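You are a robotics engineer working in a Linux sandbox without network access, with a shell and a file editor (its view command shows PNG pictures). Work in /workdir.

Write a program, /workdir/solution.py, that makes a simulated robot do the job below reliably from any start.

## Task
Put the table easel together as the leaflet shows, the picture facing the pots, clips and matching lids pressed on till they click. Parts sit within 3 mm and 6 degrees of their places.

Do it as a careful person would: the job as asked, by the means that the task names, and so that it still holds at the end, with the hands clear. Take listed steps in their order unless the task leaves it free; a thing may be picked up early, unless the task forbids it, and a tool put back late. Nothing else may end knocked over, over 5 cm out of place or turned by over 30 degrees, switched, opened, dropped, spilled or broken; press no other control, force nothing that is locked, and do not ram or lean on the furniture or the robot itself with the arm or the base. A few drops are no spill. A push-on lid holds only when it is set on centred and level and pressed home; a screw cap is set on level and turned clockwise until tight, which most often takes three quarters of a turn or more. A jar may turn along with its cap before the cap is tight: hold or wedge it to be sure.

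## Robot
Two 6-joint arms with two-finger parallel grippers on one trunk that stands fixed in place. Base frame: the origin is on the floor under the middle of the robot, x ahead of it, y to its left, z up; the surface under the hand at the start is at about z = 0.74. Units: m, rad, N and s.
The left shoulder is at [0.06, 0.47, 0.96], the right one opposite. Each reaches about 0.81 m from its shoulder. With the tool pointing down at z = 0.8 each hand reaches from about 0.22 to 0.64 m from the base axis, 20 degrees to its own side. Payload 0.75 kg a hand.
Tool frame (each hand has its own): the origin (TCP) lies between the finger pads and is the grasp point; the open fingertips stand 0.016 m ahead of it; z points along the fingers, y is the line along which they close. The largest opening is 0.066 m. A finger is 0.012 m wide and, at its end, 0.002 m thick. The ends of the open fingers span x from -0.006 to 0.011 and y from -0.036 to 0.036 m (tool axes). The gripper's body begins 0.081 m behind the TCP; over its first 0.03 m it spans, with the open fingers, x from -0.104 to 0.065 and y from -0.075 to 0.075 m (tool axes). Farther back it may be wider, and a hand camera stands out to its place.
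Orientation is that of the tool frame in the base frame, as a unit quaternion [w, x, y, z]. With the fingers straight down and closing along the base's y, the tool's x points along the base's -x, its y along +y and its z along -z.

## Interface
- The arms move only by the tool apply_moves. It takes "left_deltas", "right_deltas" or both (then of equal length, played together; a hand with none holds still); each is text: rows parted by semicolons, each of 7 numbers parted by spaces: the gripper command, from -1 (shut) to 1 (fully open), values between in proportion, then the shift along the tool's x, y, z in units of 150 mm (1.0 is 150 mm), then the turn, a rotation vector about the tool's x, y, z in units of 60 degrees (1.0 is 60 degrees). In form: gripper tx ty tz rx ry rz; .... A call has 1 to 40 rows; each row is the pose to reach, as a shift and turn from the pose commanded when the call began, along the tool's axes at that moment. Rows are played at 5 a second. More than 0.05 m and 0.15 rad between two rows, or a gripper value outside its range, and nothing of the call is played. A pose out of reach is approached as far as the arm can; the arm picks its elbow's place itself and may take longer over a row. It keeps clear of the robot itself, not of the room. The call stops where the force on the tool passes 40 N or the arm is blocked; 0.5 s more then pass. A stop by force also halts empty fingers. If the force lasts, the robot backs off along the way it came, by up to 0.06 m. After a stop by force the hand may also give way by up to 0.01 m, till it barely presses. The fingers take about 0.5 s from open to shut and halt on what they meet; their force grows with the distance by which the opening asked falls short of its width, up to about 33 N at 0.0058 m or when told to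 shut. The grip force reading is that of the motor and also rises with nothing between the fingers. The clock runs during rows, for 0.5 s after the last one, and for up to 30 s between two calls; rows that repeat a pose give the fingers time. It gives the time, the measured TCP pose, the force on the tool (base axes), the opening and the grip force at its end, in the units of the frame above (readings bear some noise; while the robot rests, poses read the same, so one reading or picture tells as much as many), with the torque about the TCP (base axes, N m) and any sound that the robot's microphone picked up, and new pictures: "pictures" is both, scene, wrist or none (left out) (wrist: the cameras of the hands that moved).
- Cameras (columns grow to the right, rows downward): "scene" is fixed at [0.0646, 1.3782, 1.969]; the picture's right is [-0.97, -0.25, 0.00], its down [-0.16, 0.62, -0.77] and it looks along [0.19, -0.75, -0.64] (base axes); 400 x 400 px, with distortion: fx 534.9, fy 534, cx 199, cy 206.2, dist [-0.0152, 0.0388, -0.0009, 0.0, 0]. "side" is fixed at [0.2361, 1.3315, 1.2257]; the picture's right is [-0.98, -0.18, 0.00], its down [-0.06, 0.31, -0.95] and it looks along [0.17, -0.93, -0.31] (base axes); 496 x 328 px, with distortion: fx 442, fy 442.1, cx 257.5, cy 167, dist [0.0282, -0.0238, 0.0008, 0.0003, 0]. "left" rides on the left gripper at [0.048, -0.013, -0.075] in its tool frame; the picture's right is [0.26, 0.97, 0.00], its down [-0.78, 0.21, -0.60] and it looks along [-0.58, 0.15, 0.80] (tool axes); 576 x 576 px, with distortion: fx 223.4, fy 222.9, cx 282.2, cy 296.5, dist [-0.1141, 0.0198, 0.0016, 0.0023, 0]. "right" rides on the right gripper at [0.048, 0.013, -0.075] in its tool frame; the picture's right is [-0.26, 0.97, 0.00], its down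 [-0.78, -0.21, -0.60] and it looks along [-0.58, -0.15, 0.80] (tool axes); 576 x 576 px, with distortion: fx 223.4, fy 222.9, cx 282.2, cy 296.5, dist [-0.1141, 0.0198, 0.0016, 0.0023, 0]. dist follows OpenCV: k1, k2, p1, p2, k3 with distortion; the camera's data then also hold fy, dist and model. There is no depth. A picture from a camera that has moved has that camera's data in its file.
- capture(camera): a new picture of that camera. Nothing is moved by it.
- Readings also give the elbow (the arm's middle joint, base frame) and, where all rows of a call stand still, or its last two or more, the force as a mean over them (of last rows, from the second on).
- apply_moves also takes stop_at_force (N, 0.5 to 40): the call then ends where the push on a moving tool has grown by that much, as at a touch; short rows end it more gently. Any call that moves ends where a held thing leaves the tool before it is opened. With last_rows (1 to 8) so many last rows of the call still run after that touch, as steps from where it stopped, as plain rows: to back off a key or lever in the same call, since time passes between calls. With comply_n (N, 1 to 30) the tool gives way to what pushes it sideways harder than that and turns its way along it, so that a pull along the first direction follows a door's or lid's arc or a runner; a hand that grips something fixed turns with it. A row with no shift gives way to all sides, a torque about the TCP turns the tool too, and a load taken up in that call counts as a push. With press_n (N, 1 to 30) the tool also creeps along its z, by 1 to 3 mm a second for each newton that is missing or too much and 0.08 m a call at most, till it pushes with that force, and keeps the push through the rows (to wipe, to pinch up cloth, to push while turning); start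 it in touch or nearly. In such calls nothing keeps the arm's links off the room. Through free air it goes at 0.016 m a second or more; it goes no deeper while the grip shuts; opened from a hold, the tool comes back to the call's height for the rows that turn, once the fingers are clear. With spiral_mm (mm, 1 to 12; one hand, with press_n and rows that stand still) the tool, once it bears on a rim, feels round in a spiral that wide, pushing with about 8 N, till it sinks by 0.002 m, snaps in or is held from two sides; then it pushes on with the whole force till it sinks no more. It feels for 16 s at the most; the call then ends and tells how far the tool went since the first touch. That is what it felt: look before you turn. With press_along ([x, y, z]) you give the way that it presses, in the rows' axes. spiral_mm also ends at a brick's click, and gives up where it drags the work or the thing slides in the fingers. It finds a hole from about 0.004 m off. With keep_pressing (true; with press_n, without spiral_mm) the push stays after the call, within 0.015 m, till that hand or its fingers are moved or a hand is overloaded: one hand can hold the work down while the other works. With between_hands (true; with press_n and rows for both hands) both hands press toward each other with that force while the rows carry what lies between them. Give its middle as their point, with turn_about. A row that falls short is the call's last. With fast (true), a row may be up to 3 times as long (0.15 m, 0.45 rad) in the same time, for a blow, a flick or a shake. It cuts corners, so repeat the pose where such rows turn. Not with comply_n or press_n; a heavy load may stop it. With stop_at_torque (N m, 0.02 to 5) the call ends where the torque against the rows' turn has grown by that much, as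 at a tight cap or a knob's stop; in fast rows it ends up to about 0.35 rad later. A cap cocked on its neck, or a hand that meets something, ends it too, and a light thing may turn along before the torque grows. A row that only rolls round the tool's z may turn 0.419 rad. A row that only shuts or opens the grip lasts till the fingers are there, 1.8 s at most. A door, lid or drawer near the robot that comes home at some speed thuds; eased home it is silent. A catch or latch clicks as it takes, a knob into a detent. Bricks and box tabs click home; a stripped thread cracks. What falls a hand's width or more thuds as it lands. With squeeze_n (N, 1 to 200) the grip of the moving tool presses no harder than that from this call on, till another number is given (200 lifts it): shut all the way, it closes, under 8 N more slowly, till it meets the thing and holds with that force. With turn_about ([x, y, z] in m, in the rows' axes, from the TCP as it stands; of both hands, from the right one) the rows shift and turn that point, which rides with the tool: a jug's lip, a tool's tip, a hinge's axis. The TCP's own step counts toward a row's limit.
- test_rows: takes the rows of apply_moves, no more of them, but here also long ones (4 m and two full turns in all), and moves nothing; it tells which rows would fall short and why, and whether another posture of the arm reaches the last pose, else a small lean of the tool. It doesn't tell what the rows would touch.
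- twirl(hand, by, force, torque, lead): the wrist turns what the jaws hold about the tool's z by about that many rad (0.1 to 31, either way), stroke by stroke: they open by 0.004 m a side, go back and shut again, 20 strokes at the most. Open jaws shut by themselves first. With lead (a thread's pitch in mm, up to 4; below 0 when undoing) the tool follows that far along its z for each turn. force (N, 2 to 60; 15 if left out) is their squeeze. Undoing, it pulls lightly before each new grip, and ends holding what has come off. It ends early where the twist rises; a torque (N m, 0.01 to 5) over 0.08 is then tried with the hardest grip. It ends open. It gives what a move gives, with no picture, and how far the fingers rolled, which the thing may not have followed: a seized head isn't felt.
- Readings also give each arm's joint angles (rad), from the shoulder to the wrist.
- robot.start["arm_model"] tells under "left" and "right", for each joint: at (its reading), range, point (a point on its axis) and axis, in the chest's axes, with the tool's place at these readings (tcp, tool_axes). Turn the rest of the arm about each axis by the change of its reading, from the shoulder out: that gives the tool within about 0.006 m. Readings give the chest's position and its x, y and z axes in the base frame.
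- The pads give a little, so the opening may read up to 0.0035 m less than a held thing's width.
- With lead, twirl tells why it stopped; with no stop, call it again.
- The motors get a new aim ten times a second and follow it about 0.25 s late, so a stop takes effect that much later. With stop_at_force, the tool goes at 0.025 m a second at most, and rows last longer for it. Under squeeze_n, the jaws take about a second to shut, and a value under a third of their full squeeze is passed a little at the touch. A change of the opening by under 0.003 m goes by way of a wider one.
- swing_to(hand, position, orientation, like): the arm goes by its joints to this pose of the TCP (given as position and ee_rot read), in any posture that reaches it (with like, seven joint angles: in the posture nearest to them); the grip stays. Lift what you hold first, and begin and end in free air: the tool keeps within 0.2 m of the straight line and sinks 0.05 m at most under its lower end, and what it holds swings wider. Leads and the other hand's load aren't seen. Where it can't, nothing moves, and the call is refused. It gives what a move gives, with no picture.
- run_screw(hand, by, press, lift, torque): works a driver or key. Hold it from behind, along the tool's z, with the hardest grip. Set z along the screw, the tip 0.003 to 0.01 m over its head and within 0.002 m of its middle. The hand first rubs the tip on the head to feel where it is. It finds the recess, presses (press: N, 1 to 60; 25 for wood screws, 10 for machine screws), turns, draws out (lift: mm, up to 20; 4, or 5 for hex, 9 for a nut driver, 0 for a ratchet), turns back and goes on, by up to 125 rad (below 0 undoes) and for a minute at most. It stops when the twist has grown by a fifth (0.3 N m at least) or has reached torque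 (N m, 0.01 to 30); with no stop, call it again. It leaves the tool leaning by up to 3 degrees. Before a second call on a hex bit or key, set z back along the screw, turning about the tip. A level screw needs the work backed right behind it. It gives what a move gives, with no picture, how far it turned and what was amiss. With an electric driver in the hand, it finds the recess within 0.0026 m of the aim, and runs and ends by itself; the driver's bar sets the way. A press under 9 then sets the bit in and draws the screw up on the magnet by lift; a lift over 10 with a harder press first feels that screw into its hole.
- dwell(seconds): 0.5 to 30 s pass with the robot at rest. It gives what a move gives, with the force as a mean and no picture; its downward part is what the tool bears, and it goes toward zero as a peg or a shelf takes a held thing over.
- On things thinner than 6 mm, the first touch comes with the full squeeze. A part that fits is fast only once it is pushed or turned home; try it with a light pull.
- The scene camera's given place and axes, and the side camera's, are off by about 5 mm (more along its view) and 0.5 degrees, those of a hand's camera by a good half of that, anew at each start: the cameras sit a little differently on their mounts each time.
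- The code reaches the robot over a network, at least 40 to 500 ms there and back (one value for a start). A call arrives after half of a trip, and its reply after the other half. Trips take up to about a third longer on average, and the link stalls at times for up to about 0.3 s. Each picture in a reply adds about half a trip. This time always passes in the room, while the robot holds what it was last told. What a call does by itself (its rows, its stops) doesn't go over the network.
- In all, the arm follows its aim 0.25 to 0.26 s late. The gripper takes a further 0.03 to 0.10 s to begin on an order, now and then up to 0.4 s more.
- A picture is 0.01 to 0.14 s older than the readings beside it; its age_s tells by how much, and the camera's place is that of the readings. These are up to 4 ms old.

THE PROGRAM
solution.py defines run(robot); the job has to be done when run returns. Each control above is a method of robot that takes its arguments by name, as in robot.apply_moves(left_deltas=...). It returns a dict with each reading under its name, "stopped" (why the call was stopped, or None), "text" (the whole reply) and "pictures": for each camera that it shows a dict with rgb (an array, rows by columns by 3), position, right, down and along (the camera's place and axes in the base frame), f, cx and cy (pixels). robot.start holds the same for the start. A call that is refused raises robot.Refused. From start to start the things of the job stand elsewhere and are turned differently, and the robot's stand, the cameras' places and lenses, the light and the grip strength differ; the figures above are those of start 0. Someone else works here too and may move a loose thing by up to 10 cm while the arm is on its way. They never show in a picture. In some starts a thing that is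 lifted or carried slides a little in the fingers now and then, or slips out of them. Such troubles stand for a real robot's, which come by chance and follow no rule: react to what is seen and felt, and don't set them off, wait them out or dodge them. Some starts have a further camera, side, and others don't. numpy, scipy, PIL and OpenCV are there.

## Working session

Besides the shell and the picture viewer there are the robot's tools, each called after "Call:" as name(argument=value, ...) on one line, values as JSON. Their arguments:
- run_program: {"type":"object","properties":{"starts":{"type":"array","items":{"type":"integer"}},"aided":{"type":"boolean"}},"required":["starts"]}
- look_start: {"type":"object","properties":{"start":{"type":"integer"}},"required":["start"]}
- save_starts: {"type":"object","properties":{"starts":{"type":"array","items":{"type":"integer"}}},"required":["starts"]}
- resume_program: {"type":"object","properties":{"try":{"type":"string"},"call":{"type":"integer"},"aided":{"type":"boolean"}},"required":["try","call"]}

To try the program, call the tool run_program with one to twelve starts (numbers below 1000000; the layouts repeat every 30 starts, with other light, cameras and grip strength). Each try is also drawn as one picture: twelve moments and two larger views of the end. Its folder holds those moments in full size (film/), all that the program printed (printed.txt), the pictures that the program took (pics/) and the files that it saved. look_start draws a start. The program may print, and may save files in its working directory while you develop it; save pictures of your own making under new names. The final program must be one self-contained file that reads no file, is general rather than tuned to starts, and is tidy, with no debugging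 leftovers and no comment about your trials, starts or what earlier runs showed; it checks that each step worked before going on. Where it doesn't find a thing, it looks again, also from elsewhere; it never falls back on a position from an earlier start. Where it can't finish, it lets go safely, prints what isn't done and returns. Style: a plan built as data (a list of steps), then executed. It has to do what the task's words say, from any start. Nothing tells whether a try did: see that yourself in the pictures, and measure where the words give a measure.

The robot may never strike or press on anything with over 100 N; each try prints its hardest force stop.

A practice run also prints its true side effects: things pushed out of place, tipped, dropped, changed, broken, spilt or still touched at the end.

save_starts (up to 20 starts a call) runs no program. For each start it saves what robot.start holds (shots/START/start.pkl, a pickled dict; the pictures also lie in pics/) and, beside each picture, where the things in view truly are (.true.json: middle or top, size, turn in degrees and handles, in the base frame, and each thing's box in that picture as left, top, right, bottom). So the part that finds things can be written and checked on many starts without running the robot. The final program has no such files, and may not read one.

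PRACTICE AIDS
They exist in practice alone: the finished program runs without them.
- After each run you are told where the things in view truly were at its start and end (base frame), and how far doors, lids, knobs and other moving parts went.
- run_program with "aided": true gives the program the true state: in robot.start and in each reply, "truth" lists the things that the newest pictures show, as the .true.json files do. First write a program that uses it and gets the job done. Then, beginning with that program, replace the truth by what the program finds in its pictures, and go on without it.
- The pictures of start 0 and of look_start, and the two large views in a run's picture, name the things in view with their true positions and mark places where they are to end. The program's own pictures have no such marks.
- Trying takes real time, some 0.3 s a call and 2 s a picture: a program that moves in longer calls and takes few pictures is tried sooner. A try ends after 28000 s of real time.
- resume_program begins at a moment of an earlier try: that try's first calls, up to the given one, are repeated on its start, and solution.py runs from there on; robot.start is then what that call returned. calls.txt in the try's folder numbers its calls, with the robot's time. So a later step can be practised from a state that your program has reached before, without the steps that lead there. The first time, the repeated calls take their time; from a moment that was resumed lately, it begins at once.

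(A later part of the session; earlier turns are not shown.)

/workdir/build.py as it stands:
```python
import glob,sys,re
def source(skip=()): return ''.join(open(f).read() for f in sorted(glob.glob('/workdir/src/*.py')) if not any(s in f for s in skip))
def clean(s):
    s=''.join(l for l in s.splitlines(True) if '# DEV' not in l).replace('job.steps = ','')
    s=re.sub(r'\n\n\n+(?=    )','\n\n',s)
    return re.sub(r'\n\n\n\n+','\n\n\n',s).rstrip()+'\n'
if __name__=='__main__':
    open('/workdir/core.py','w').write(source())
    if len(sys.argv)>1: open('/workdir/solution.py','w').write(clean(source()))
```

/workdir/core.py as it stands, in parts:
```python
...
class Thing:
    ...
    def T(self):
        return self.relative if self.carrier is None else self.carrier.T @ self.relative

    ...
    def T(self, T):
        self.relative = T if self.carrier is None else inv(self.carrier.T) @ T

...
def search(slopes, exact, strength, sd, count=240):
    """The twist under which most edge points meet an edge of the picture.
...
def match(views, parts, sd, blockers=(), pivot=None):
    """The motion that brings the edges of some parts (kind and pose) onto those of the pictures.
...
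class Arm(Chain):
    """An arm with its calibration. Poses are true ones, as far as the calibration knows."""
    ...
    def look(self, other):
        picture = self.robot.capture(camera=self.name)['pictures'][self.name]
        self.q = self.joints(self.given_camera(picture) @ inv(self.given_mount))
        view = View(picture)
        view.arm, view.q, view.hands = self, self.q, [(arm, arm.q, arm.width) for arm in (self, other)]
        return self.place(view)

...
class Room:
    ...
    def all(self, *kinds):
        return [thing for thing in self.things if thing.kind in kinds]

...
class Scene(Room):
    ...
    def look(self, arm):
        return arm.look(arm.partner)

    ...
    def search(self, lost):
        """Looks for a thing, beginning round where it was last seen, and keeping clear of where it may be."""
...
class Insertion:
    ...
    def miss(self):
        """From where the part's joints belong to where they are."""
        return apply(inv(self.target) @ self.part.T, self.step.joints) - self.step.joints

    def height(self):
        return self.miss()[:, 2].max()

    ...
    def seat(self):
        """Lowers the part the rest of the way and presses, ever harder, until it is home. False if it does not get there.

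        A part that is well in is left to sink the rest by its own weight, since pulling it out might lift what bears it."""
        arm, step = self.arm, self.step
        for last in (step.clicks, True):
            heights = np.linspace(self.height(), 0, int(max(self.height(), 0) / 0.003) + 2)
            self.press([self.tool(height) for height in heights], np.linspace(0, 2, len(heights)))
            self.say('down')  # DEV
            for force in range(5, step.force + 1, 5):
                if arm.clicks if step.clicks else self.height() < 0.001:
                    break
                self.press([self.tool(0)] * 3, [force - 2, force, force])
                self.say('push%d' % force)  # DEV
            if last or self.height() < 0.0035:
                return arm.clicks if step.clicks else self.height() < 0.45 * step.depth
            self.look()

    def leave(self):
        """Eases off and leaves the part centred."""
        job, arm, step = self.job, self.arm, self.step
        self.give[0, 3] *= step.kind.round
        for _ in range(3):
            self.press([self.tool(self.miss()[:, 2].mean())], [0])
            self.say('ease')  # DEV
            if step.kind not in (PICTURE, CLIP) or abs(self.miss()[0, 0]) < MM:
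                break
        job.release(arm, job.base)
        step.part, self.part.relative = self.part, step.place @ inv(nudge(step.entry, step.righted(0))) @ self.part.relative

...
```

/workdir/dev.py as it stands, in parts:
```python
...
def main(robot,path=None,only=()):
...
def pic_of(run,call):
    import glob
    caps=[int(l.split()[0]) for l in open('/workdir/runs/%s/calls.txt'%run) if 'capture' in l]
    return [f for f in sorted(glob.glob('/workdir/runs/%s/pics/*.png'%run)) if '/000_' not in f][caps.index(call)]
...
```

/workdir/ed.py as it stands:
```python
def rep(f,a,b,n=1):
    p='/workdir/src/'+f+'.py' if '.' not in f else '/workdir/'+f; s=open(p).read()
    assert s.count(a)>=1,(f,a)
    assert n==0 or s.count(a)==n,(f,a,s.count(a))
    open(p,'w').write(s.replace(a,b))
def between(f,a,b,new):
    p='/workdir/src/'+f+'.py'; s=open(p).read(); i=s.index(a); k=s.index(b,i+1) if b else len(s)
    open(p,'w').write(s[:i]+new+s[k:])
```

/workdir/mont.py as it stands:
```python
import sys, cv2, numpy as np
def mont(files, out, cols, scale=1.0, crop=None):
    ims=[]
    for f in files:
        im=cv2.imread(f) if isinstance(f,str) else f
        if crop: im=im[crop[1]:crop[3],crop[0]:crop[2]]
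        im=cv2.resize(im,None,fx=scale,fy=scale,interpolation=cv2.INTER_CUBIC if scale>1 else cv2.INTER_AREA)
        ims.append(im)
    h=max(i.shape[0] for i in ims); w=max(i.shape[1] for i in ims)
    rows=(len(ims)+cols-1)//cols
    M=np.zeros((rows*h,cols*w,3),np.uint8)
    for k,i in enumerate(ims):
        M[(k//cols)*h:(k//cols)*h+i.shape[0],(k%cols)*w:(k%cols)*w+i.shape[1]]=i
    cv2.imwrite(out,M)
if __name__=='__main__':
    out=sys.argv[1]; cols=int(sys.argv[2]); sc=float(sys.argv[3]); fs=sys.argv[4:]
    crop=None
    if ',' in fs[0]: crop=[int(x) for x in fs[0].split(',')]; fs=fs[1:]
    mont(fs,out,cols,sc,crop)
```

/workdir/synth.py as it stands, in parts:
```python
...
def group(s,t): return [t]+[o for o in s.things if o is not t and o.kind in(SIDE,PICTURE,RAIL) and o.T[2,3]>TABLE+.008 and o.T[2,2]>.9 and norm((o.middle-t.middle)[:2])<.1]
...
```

```bash
cd /workdir; export OMP_NUM_THREADS=1 OPENBLAS_NUM_THREADS=1; sed -i '/^SLOPE = 15 \* DEG$/d' src/d_parts.py; sed -n 55,66p src/d_parts.py; python3 build.py x; cp solution.py sol_065.py; awk 'NR>375{printf "%s%s ", ($4=="capture"?$1:""), ($4=="capture"?"":substr($4,1,1))}' runs/063_start111/calls.txt; ls runs/063_start111/pics | tail -3;  ls runs/063_start111/pics/*.png | wc -l; grep -c capture runs/063_start111/calls.txt
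```

```text
PLAY = 0.006  # the least gap between an open finger and the thing
BLADE_TIP, BLADE_ROOT = (-2, 7.7, 0, 1.65), (-22.8, 18.8, 5.7, 26.5)
FINGERTIPS = Kind('fingertips', None, fingertips_shape(), [])
FINGERTIPS.shape.sharp[:] = False
PINCH = np.array([2.8, 0, 11]) * MM
WELLS, PAINTS = (-75, 0, 75), ('yellow', 'red', 'brown')
ALL_ROUND = range(-180, 180, 15)


def base_shape():
    shape = Shape().prism(rectangle(-130, 130, -102.5, 102.5), 2, 0, 20)
    for x in (-90, 90):
a a a a 380 381 a a a a 386 387 a a a a a a 394 395 a a a a 400 401 a a a a a a 408 409 a a a a 414 415 a a a a a a a a a 425 a a 428 429 a a a a 434 435 a a a a a a 442 443 a a a a 448 449 a a a a a a 456 457 a a a a 462 463 a a a a a a 470 471 a a a a 476 477 a a a a a 483 a 485 a 487 a 489 a 491 a 493 a 495 a a a a a 501 a s a 505 a 507 a 509 a 511 a 513 a 515 a 517 a s a 521 a a 524 a 526 a a 529 a 531 a 533 a 535 a 537 a a a a 542 a a a a 547 548 a a a a 553 554 a 556 557 a a a a 562 563 a a a a a a 570 571 a a a a 576 577 a a a a a a 584 585 a a a a 590 591 a a a a a a a a a 601 a a 604 605 a a a a 610 611 a a a a a a 618 619 a a a a 624 625 a a a a a a 632 633 a a a a a a a a 642 643 a 645 a 647 a a a a 652 a a 655 656 a a a a a a a a 665 666 a 668 a 670 a a a a 675 a a 678 679 a a a a 684 685 a a a a 690 691 a a 694 a 696 a 698 a a 701 702 a a a a a 708 a a a a 713 a 715 716 a 768_right.png
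769_left.json
769_left.png
242
238
```

```bash
cd /workdir; export OMP_NUM_THREADS=1 OPENBLAS_NUM_THREADS=1; python3 - <<'E'
from dev import *
from mont import mont
ims=[]
for c in (380,381,386,387,400,401,434,435,553,554,610,611,655,656,665,666):
    f=pic_of('063_start111',c); im=cv2.imread(f)[60:400,110:450]; im=cv2.resize(im,(384,384),interpolation=cv2.INTER_CUBIC); cv2.putText(im,str(c)+f[-9:-4],(4,20),0,.7,(0,0,255),2); ims.append(im)
mont(ims,'v/a.png',4)
E
```

```text
(no output)
```

View /workdir/v/a.png

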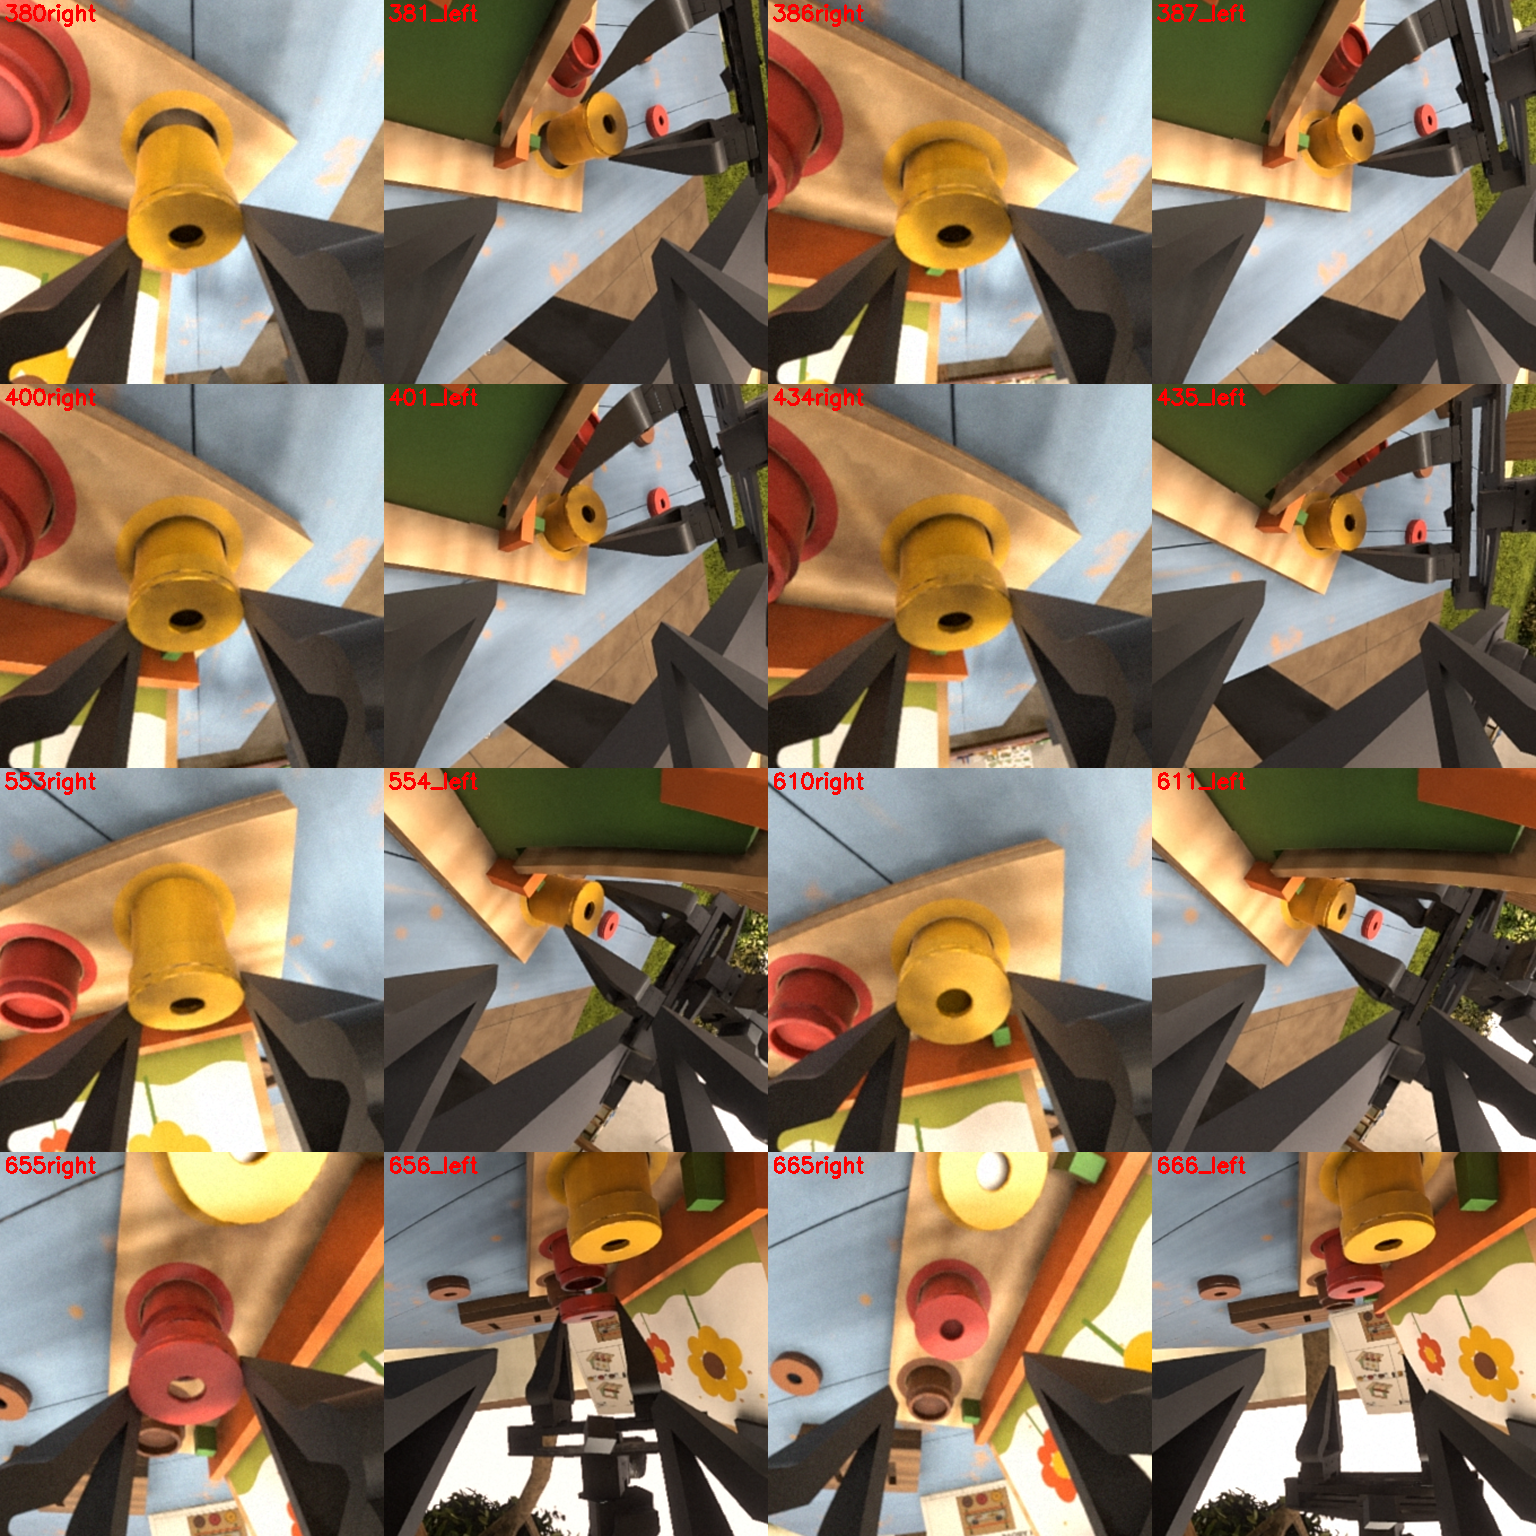

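```bash
cd /workdir; export OMP_NUM_THREADS=1 OPENBLAS_NUM_THREADS=1; sed -n '352,381p;620,643p' runs/063_start111/calls.txt | awk '{printf "%s:%s:%s ", $1,$2,substr($4,1,1)}'; echo; sed -n '/^yellow lid/,/^red lid/p' runs/064_start111/log.txt | cut -c1-150; grep -h "heard" runs/05*/log.txt runs/06*/log.txt | sed 's/#[0-9]*//' | sort | uniq -c | sort -rn | head -12; python3 - <<'E'
from dev import *
from mont import mont
caps=[int(l.split()[0]) for l in open('runs/063_start111/calls.txt') if 'capture' in l]
ims=[]
for c in [c for c in caps if 355<c<380][-4:]+[632,633,642,643]:
    f=pic_of('063_start111',c); im=cv2.imread(f)[100:360,150:410]; im=cv2.resize(im,(384,384),interpolation=cv2.INTER_CUBIC); cv2.putText(im,str(c)+f[-9:-4],(4,20),0,.7,(0,0,255),2); ims.append(im)
mont(ims,'v/a.png',4)
E
```

```text
352:560.6:c 353:560.8:c 354:564.5:a 355:564.7:c 356:566.1:a 357:566.3:c 358:567.9:a 359:569.3:a 360:570.5:a 361:575.8:a 362:579.2:a 363:579.4:c 364:580.7:a 365:587.9:a 366:588.1:c 367:588.5:c 368:590.3:a 369:591.2:a 370:592.1:a 371:595.1:a 372:595.3:c 373:595.5:c 374:597.1:a 375:598.4:a 376:599.7:a 377:601.0:a 378:602.3:a 379:603.7:a 380:603.9:c 381:604.1:c 620:978.3:a 621:979.2:a 622:980.1:a 623:983.1:a 624:983.3:c 625:983.6:c 626:985.1:a 627:986.4:a 628:987.7:a 629:989.0:a 630:990.2:a 631:991.7:a 632:991.9:c 633:992.1:c 634:993.6:a 635:994.5:a 636:995.4:a 637:998.5:a 638:999.9:a 639:1001.0:a 640:1002.4:a 641:1004.0:a 642:1004.2:c 643:1004.5:c 
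yellow lid
  leg yellow lid [ 0.54 -0.32  0.74] right [0. 0. 9.] lean 20 variant 13 [0.39 0.05 0.78] True None
  #354 confirm yellow lid True [  0.7   0.1   1.3 |  0.2  -0.1   0.1]
  #356 confirm yellow lid True [ -0.1  -0.3  -0.1 |  0.1   0.4   0.0]
  width 0.0426
    look   [[0.8, -0.5, 19.4]] [-0.2 -0.1  0. ] [-0.8 -0.6  4.1] [0.93 0.79 0.73]
    line   [[-3.6, 1.7, 22.4]] [ 0.2 -5.1 -0. ] [-14.5 -21.5   1.1] []
    close  [[-3.9, 0.6, 17.1]] [-0.2 -5.3 -0.1] [-5.7 -9.9  3.4] []
    close  [[-6.3, 0.3, 17.0]] [ 0.2 -4.8  0.2] [13.6 18.7 -1.3] []
   #370 apply_moves stopped: None ['heard: snap']
    in     [[1.3, -0.3, -0.8]] [-0.1 -0.2  0. ] [14.  20.  -0.9] []
    down   [[-0.2, 0.2, -1.2]] [ 0.1  0.2 -0.3] [0.1 0.  4. ] []
    ease   [[-0.3, 0.2, -1.1]] [ 0.   0.1 -0.2] [-12.8 -18.4   3.6] []
    left [ 1.2 -1.3  2.5  0.4 -1.2 -0. ] [-0.6  0.9  0.3 -0.7 -0.1 -0. ] [np.float64(0.71), np.float64(0.72)]
red lid
    237     apply_moves stopped: None ['heard: snap']
     16     apply_moves stopped: None ['heard: thud']
      4     apply_moves stopped: None ['heard: thud, thud']
      1     apply_moves stopped: stopped in row 8 (right hand): the held thing left the tool; the commanded pose is now the measured one ['heard: thud, thud']
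      1     apply_moves stopped: None ['heard: thud, thud, thud']
```

View /workdir/v/a.png

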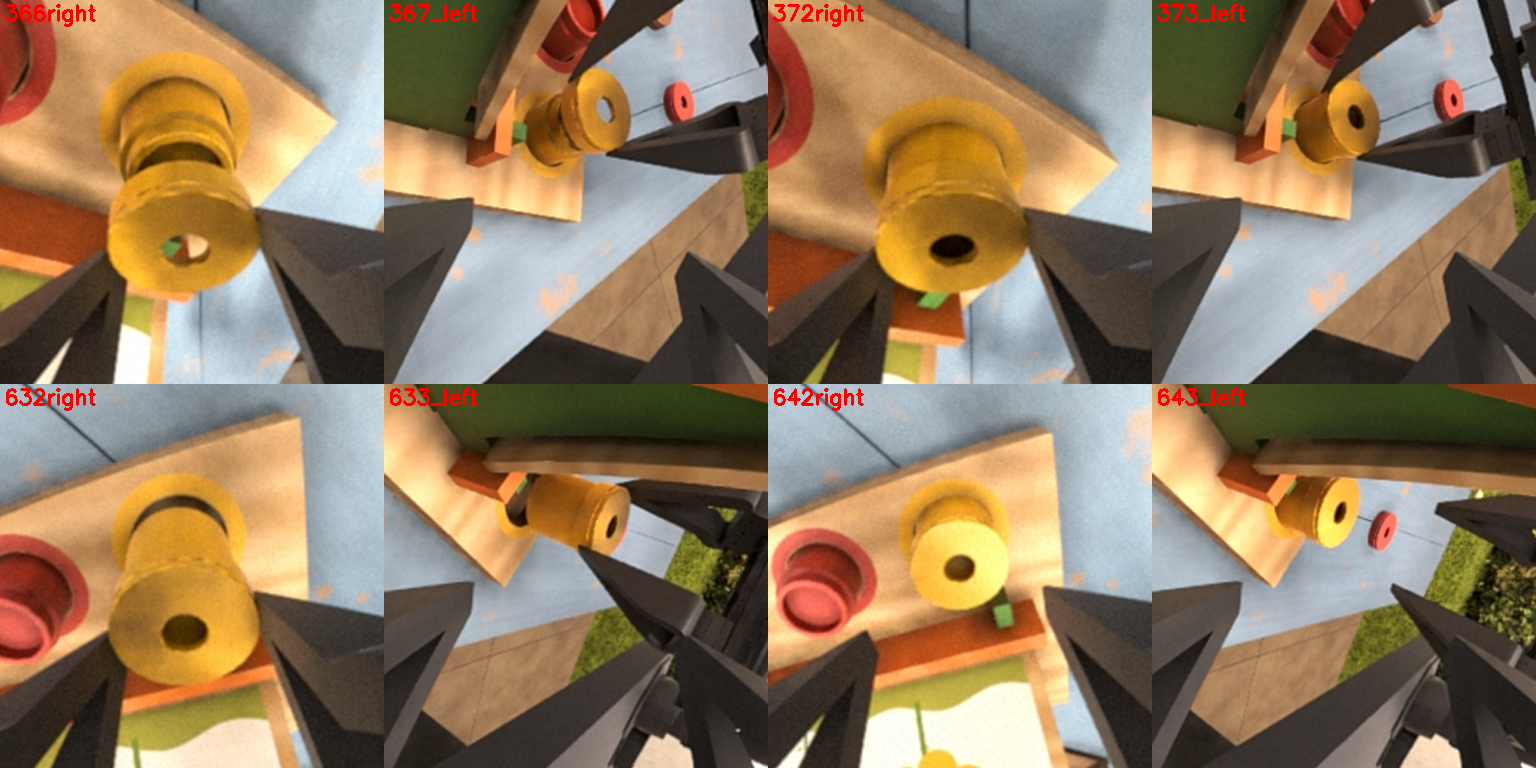

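```bash
cd /workdir; cat > solution.py <<'E'
import numpy as np
from scipy.spatial.transform import Rotation
def run(robot):
    def say(label,r):
        print(label,[l for l in r['text'].split('\n') if 'heard' in l or 'sound' in l],r.get('stopped'),r.get('right_position'),r.get('right_ft_force'))
    say('start',robot.start); print(list(robot.start)); 
    r=robot.capture(camera='right'); print(repr(r['text'][:300])); say('cap',r)
    say('cap',robot.capture(camera='left'))
    r=robot.dwell(seconds=1); say('dwell',r)
    R=Rotation.from_quat(np.roll(r['right_ee_rot'],-1)).as_matrix(); down=R.T@[0,0,-1]
    def go(mm): return robot.apply_moves(right_deltas=';'.join(['-1 %f %f %f 0 0 0'%tuple(down*mm/150*k/2) for k in (1,2,2)]))
    for k in range(4): say('down',go(4))
    say('up',go(-16)); say('up',go(-25)); say('cap',robot.capture(camera='left'))
E
```

```text
(no output)
```

Call:
resume_program(try="063_start111", call=371)

```text
start 111: the program ran to its end; ended at 605 s after 10 calls; force stops 0; side effects: ea lid yellow is still touched; picture: runs/065_start111/film.png
truly, at the start (base frame, m): easel base middle [0.571, 0.047, 0.75], turned -2.0 degrees; green easel side middle [0.623, -0.137, 0.833], turned -115.0 degrees; green easel side middle [0.594, -0.201, 0.833], turned -115.0 degrees; orange cross rail middle [0.641, 0.293, 0.757], turned -76.0 degrees; orange cross rail middle [0.5, 0.313, 0.771], turned -76.0 degrees; picture board middle [0.6, 0.339, 0.828], turned -76.0 degrees; yellow paint pot middle [0.367, -0.059, 0.762], turned 0.0 degrees; red paint pot middle [0.324, 0.109, 0.762], turned -69.0 degrees; brown paint pot middle [0.427, -0.345, 0.762], turned 78.0 degrees; black picture clip middle [0.404, 0.405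, 0.755], turned -87.0 degrees; black picture clip middle [0.358, 0.188, 0.755], turned -55.0 degrees; yellow pot lid middle [0.547, -0.32, 0.746], turned -33.0 degrees; red pot lid middle [0.374, -0.162, 0.746], turned 180.0 degrees; brown pot lid middle [0.473, -0.163, 0.746], turned 133.0 degrees; slotted rest middle [0.55, 0.326, 0.753], turned -76.0 degrees; slotted block middle [0.618, -0.174, 0.755], turned -115.0 degrees
truly, at the end (base frame, m): easel base middle [0.489, 0.059, 0.75], turned -32.0 degrees; green easel side middle [0.581, 0.035, 0.823], turned -32.0 degrees; green easel side middle [0.429, 0.131, 0.823], turned -32.0 degrees; orange cross rail middle [0.483, 0.047, 0.779], turned 148.0 degrees; orange cross rail middle [0.521, 0.109, 0.895], turned 148.0 degrees; picture board middle [0.501, 0.071, 0.855], turned -32.0 degrees; yellow paint pot middle [0.388, 0.039, 0.783], turned 24.0 degrees; red paint pot middle [0.454, 0.001, 0.768], turned -25.0 degrees; brown paint pot middle [0.518, -0.038, 0.768], turned 137.0 degrees; black picture clip middle [0.462, 0.12, 0.92], turned -33.0 degrees; black picture clip middle [0.563, 0.056, 0.92], turned -33.0 degrees; yellow pot lid middle [0.388, 0.039, 0.804], turned 54.0 degrees; red pot lid middle [0.374, -0.162, 0.746], turned 180.0 degrees; brown pot lid middle [0.473, -0.163, 0.746], turned 133.0 degrees; slotted rest middle [0.549, 0.326, 0.753], turned -76.0 degrees; slotted block middle [0.618, -0.174, 0.755], turned -115.0 degrees
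start [] None [0.3889, 0.0469, 0.8] [15.8, 21.4, -2.5]
['stopped', 'text', 'clock', 'left_position', 'left_ee_rot', 'left_ft_force', 'left_ft_torque', 'left_width', 'left_grasp_force', 'left_joint angles', 'left_elbow', 'right_position', 'right_ee_rot', 'right_ft_force', 'right_ft_torque', 'right_width', 'right_grasp_force', 'right_joint angles', 'right_elbow', "right joints allow a turn about the tool's z of", 'chest position', 'chest axes', 'pictures', 'arm_model']
'taken'
cap [] None None None
cap [] None None None
dwell [] None [0.3891, 0.0462, 0.7994] [12.4, 16.6, -3.6]
down [] None [0.3897, 0.0469, 0.7991] [12.5, 16.3, 0.2]
down [] None [0.3902, 0.0473, 0.7992] [8.5, 11.1, 0.3]
down [] None [0.3901, 0.0478, 0.7992] [3.2, 4.3, 2.8]
down [] None [0.3899, 0.0486, 0.7991] [-1.3, -2.7, 4.8]
up [] None [0.3891, 0.0472, 0.799] [2.0, 3.8, -3.6]
up [] None [0.3869, 0.0444, 0.8137] [-0.7, -0.7, -8.6]
cap [] None None None
```

```bash
cd /workdir; cp sol_065.py solution.py; python3 - <<'E'
import glob,re
n=0; H={'lid':[], 'clip':[]}
for f in sorted(glob.glob('runs/0[4-6]*/log.txt')):
    s=open(f).read()
    for m in re.finditer(r'^(\w+ (lid|clip))\n((?:[ n].*\n)*)',s,re.M):
        body=m.group(3)
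        if '    in  ' not in body: continue
        n+=1
        L=[]
        for l in body.split('\n'):
            k=re.match(r'    (look|in|down|push\d+|ease) +(\[\[.*?\]\])',l)
            if k: L.append('%s %.1f'%(k.group(1),max(p[2] for p in eval(k.group(2)))))
            elif 'snap' in l: L.append('SNAP')
        t=' '.join(L)
        if 'push10' in t or t.count('in ')>1 or ('push5' in t and m.group(2)=='lid'): print(f[5:-8],m.group(1),'|',t[:260])
        k=re.search(r'in \S+ look (\S+) (SNAP )?down \S+ (SNAP )?(push5 \S+ )?ease',t)
        if k: H[m.group(2)].append(float(k.group(1)))
print(n,H)
E
```

```text
044_start17 yellow lid | look 18.4 in 9.5 look 8.9 look 23.7 SNAP in 2.3 down 1.8 ease 2.0
051_start35 red lid | look 24.5 in 8.0 look 7.7 look 25.1 SNAP in 2.1 down 1.7 ease 2.3
051_start46 left clip | look 38.2 in 15.9 look 15.7 down 15.1 push5 15.1 push10 14.9 push15 14.0 push20 13.8 look 38.4 in 16.6 look 11.4 down 11.3 push5 11.3 push10 11.1 push15 10.8 push20 10.8 look 43.8 in 16.6 look 12.1 down 12.3 push5 12.2 push10 11.7 push15 11.3 push20 11.0 look 
051_start46 right clip | look 38.1 in 16.0 look 13.8 down 13.7 push5 13.4 push10 13.2 push15 13.0 push20 12.6 look 55.3 in 18.8 look 15.6 down 14.4 push5 14.1 push10 13.7 push15 13.5 push20 13.0 look 57.4 in 20.1 look 18.7 look 52.6 in 19.7 look 19.4
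051_start46 right clip | look 39.4 in 16.1 look 16.4 down 16.2 push5 16.0 push10 15.9 push15 15.6 push20 15.7 look 37.2 in 16.4 look 16.5 down 16.7 push5 16.4 push10 16.4 push15 16.2 push20 15.7 look 35.3 in 16.3 look 16.1 down 16.6 push5 16.3 push10 15.6 push15 15.5 push20 15.6 look 
051_start46 right clip | look 39.1 in 16.4 look 15.8 down 16.7 push5 16.5 push10 16.4 push15 16.1 push20 15.8 look 36.2 in 24.0 look 21.7 look 37.4 in 23.9 look 19.9 look 27.4 in 12.8 look 14.4 down 14.3 push5 8.4 push10 8.1 push15 7.8 push20 6.1
051_start46 right clip | look 36.6 in 23.1 look 21.3 look 37.2 in 15.0 look 14.0 down 13.8 push5 13.5 push10 13.0 push15 12.5 push20 12.2 look 39.6 in 15.5 look 14.2 down 13.7 push5 13.3 push10 12.5 push15 12.3 push20 12.0 look 37.7 in 16.5 look 13.5 down 12.9 push5 12.6 push10 12.0 p
051_start46 right clip | look 38.4 in 18.9 look 19.0 look 34.3 in 21.2 look 21.1 look 39.1 in 21.5 look 21.4 look 37.6 in 21.4 look 20.1
051_start46 right clip | look 38.5 in 21.0 look 20.6 look 37.1 in 14.8 look 10.5 down 10.7 push5 10.6 push10 10.3 push15 10.4 push20 10.1 look 39.1 in 12.6 look 10.5 down 10.8 push5 10.8 push10 10.5 push15 10.3 push20 9.9 look 37.9 in 15.1 look 10.5 down 10.5 push5 10.1 push10 9.6 pus
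051_start46 right clip | look 38.5 in 13.3 look 12.7 down 13.1 push5 13.1 push10 12.9 push15 12.6 push20 12.5 look 35.3 in 14.9 look 12.6 down 13.2 push5 13.0 push10 12.9 push15 12.6 push20 12.3 look 35.5 in 13.9 look 12.6 down 13.3 push5 13.2 push10 12.9 push15 12.5 push20 12.5 look 
051_start46 right clip | look 36.2 in 12.8 look 9.9 down 9.3 push5 8.1 push10 7.7 push15 7.8 push20 7.9 look 58.4 in 21.8 look 20.0 look 56.5 in 21.1 look 19.8 look 53.7 in 19.6 look 17.9 down 14.6 push5 14.4 push10 14.0 push15 13.7 push20 13.9
051_start48 brown lid | look 21.9 in 1.7 look 3.5 down 2.4 push5 -0.6 SNAP push10 -1.9 ease -1.6
051_start60 yellow lid | look 24.4 in 6.6 look 7.0 look 23.1 SNAP in 1.9 down 0.4 ease 0.6
051_start70 brown lid | look 22.8 in 7.5 look 7.4 look 27.2 SNAP in 1.1 down 0.7 ease 0.8
052_start66 left clip | look 36.0 in 11.5 look 11.2 down 4.8 push5 4.4 push10 4.3 push15 3.9 SNAP push20 -1.7 ease -1.2
055_start0 left clip | look 37.2 in 12.0 look 9.1 down -2.7 push5 -2.2 push10 -7.0 push15 -10.5 push20 -12.3 look 37.9 in 11.1 look 10.0 down -1.4 push5 -4.1 push10 -4.8 push15 -10.5 push20 -12.1 look 36.4 in 11.0 look 9.9 down -3.1 push5 -5.5 push10 -5.8 push15 -6.3 push20 -6.8 loo
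058_start3 right clip | look 38.7 in 12.3 look 12.1 down 15.9 push5 15.4 push10 14.8 push15 13.8 push20 14.3 look 46.5 in 16.3 look 15.7 down 5.6 push5 3.0 SNAP push10 0.0 ease -0.0
059_start77 right clip | look 35.3 in 15.9 look 15.7 down 15.1 push5 14.3 push10 13.9 push15 14.3 push20 13.6 look 50.5 in 21.0 look 20.3 look 51.3 in 20.6 look 19.8 look 50.7 in 21.2 look 20.7
059_start87 left clip | look 37.6 in 14.2 look 15.9 down 14.4 push5 14.2 push10 13.8 push15 13.6 push20 12.0 look 53.0 in 17.9 look 18.2 down 5.4 push5 1.5 SNAP push10 -2.1 ease -2.1 ease -2.1
059_start87 yellow lid | look 23.0 in 6.7 look 7.3 look 22.7 in 1.6 look 2.9 SNAP down 1.3 ease 1.5
327 {'lid': [1.1, 0.7, 2.0, 0.6, 1.8, 1.5, 1.0, 1.8, 0.5, 2.2, 1.4, 2.2, 0.4, 2.8, 0.9, 2.9, -0.2, 1.2], 'clip': [12.0, 11.6, 8.1, 7.0, 7.6, 11.7, 14.1, 12.4, 8.5, 6.8, 6.1, 9.6, 12.0, 9.4, 11.3, 8.2, 9.1, 8.7, 10.9, 8.6, 10.1, 13.9, 10.2, 10.3, 8.1, 12.7, 10.5, 12.2, 10.9, 8.6, 9.6, 9.6, 11.2, 10.2, 10.0, 9.4, 9.8, 12.9, 9.7, 15.8, 12.0, 8.8, 10.9, 12.7, 10.9, 10.6, 9.2, 11.4, 10.3, 10.3, 5.1, 11.6, 10.4, 11.1, 9.8, 11.3, 7.4, 9.0, 8.0, 11.6, 7.5, 10.5, 7.1, 10.7, 9.6, 10.9, 7.9, 8.7, 13.4, 7.9, 10.4, 10.5, 11.3, 12.9, 10.1, 12.2, 12.5, 10.7, 13.4, 8.4, 12.3, 7.3, 9.0, 8.1, 9.8, 10.2, 9.2, 13.4, 15.1, 6.2, 12.1, 10.7, 9.2, 12.3, 10.1, 14.3, 10.3, 9.9, 6.6, 10.1, 7.4, 12.5, 11.4, 13.2, 10.7, 13.8, 8.8, 11.4, 8.5, 9.9, 11.4, 10.5, 10.4, 8.5, 10.4, 11.4, 10.2, 7.7, 11.4, 10.9, 7.9, 9.3, 9.1, 13.6, 14.0, 11.9, 5.1]}
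```

```bash
cd /workdir; export OMP_NUM_THREADS=1 OPENBLAS_NUM_THREADS=1; python3 - <<'E'
from ed import *
rep('k_insert',"return arm.clicks if step.clicks else self.height() < 0.45 * step.depth","return self.snapped() if step.clicks else self.height() < 0.45 * step.depth")
rep('k_insert','''    def leave(self):''','''    def snapped(self):
        """Whether a part that has been pressed has clicked or, as a click can go unheard, is seen to be all the way on."""
        if self.arm.clicks:
            return True
        self.look()
        return (abs(self.miss()) < [0.004, 0.004, 0.0028]).all()

    def leave(self):''')
E
python3 build.py x; cp solution.py sol_066.py; ls runs/064_start111/ck_*; cat mk.sh; cat > solution.py <<'E'
import sys; sys.path.insert(0,'/workdir')
from dev import *
note=Arm.note
def deaf(s,reply):
    note(s,reply); s.clicks=0; return reply
Arm.note=deaf
def run(robot): main(robot,'064_start111/ck_%s'%N)
E
n=$(ls runs/064_start111/ck_*_picture.pkl | sed 's/.*ck_\([0-9]*\)_.*/\1/'); echo "N='$n'" >> solution.py; echo $n
```

```text
runs/064_start111/ck_034_survey.pkl
runs/064_start111/ck_065_hover.pkl
runs/064_start111/ck_088_left_side.pkl
runs/064_start111/ck_101_hover.pkl
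runs/064_start111/ck_118_right_side.pkl
runs/064_start111/ck_129_hover.pkl
runs/064_start111/ck_143_top_rail.pkl
runs/064_start111/ck_170_hover.pkl
runs/064_start111/ck_184_lower_rail.pkl
runs/064_start111/ck_195_hover.pkl
runs/064_start111/ck_209_picture.pkl
runs/064_start111/ck_220_hover.pkl
runs/064_start111/ck_234_left_clip.pkl
runs/064_start111/ck_261_hover.pkl
runs/064_start111/ck_275_right_clip.pkl
runs/064_start111/ck_286_hover.pkl
runs/064_start111/ck_300_yellow_pot.pkl
runs/064_start111/ck_312_hover.pkl
runs/064_start111/ck_326_red_pot.pkl
runs/064_start111/ck_338_hover.pkl
runs/064_start111/ck_352_brown_pot.pkl
runs/064_start111/ck_364_hover.pkl
runs/064_start111/ck_376_yellow_lid.pkl
runs/064_start111/ck_387_hover.pkl
runs/064_start111/ck_399_red_lid.pkl
runs/064_start111/ck_411_hover.pkl
runs/064_start111/ck_425_brown_lid.pkl
#!/bin/bash
# mk.sh run_start/ck_NNN [only...]
p=$1; shift; o=""; for x in "$@"; do o="$o'$x',"; done
printf "import sys; sys.path.insert(0,'/workdir')\nfrom dev import *\ndef run(robot): main(robot,'$p',($o))\n" > /workdir/solution.py
209
```

```bash
cd /workdir && ls && cat solution.py | head -50 && wc -l sol_066.py
```

```text
__pycache__
an1.py
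an2.py
base.py
build.py
cal005.py
cal012.pkl
campose005.pkl
chk.py
colours.pkl
core.py
dev.py
devrun.py
e.py
ed.py
ex.py
feas.py
feas2.py
fitarm.py
fitbase.py
fitdim.py
hov.py
lay.py
layouts.py
meas.py
mk.sh
mka.sh
mkscenes.py
mont.py
near.py
o1.txt
o2.txt
off.py
paper.py
pics
pl
pm.py
runs
scenes
shots
sol_037.py
sol_057.py
sol_062.py
sol_065.py
sol_066.py
solution.py
src
src_057
src_062
start0
stuck
synth.py
t1.py
t10.py
t11.py
t12.py
t13.py
t14.py
t15.py
t16.py
t17.py
t18.py
t19.py
t2.py
t20.py
t21.py
t22.py
t23.py
t24.py
t25.py
t26.py
t27.py
t28.py
t3.py
t4.py
t5.py
t6.py
t7.py
t8.py
t9.py
v
why.py
z.py
import sys; sys.path.insert(0,'/workdir')
from dev import *
note=Arm.note
def deaf(s,reply):
    note(s,reply); s.clicks=0; return reply
Arm.note=deaf
def run(robot): main(robot,'064_start111/ck_%s'%N)
N='209'
2431 sol_066.py
```

Call:
resume_program(try="064_start111", call=209)

```text
start 111: the program ran to its end; ended at 802 s after 278 calls; force stops 0; side effects: none; picture: runs/066_start111/film.png
truly, at the start (base frame, m): easel base middle [0.571, 0.047, 0.75], turned -2.0 degrees; green easel side middle [0.623, -0.137, 0.833], turned -115.0 degrees; green easel side middle [0.594, -0.201, 0.833], turned -115.0 degrees; orange cross rail middle [0.641, 0.293, 0.757], turned -76.0 degrees; orange cross rail middle [0.5, 0.313, 0.771], turned -76.0 degrees; picture board middle [0.6, 0.339, 0.828], turned -76.0 degrees; yellow paint pot middle [0.367, -0.059, 0.762], turned 0.0 degrees; red paint pot middle [0.324, 0.109, 0.762], turned -69.0 degrees; brown paint pot middle [0.427, -0.345, 0.762], turned 78.0 degrees; black picture clip middle [0.404, 0.405, 0.755], turned -87.0 degrees; black picture clip middle [0.358, 0.188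, 0.755], turned -55.0 degrees; yellow pot lid middle [0.547, -0.32, 0.746], turned -33.0 degrees; red pot lid middle [0.374, -0.162, 0.746], turned 180.0 degrees; brown pot lid middle [0.473, -0.163, 0.746], turned 133.0 degrees; slotted rest middle [0.55, 0.326, 0.753], turned -76.0 degrees; slotted block middle [0.618, -0.174, 0.755], turned -115.0 degrees
truly, at the end (base frame, m): easel base middle [0.495, 0.064, 0.75], turned -33.0 degrees; green easel side middle [0.586, 0.04, 0.823], turned -33.0 degrees; green easel side middle [0.436, 0.138, 0.823], turned -33.0 degrees; orange cross rail middle [0.488, 0.053, 0.779], turned -33.0 degrees; orange cross rail middle [0.527, 0.114, 0.895], turned 147.0 degrees; picture board middle [0.506, 0.079, 0.856], turned -33.0 degrees; yellow paint pot middle [0.395, 0.05, 0.768], turned 43.0 degrees; red paint pot middle [0.458, 0.008, 0.768], turned -2.0 degrees; brown paint pot middle [0.521, -0.032, 0.768], turned 136.0 degrees; black picture clip middle [0.466, 0.127, 0.922], turned 146.0 degrees; black picture clip middle [0.566, 0.061, 0.922], turned 147.0 degrees; yellow pot lid middle [0.395, 0.05, 0.789], turned 38.0 degrees; red pot lid middle [0.458, 0.008, 0.789], turned 133.0 degrees; brown pot lid middle [0.521, -0.032, 0.789], turned 144.0 degrees; slotted rest middle [0.549, 0.326, 0.753], turned -76.0 degrees
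the clip is not in its place
END not done: [] cpu 47
```

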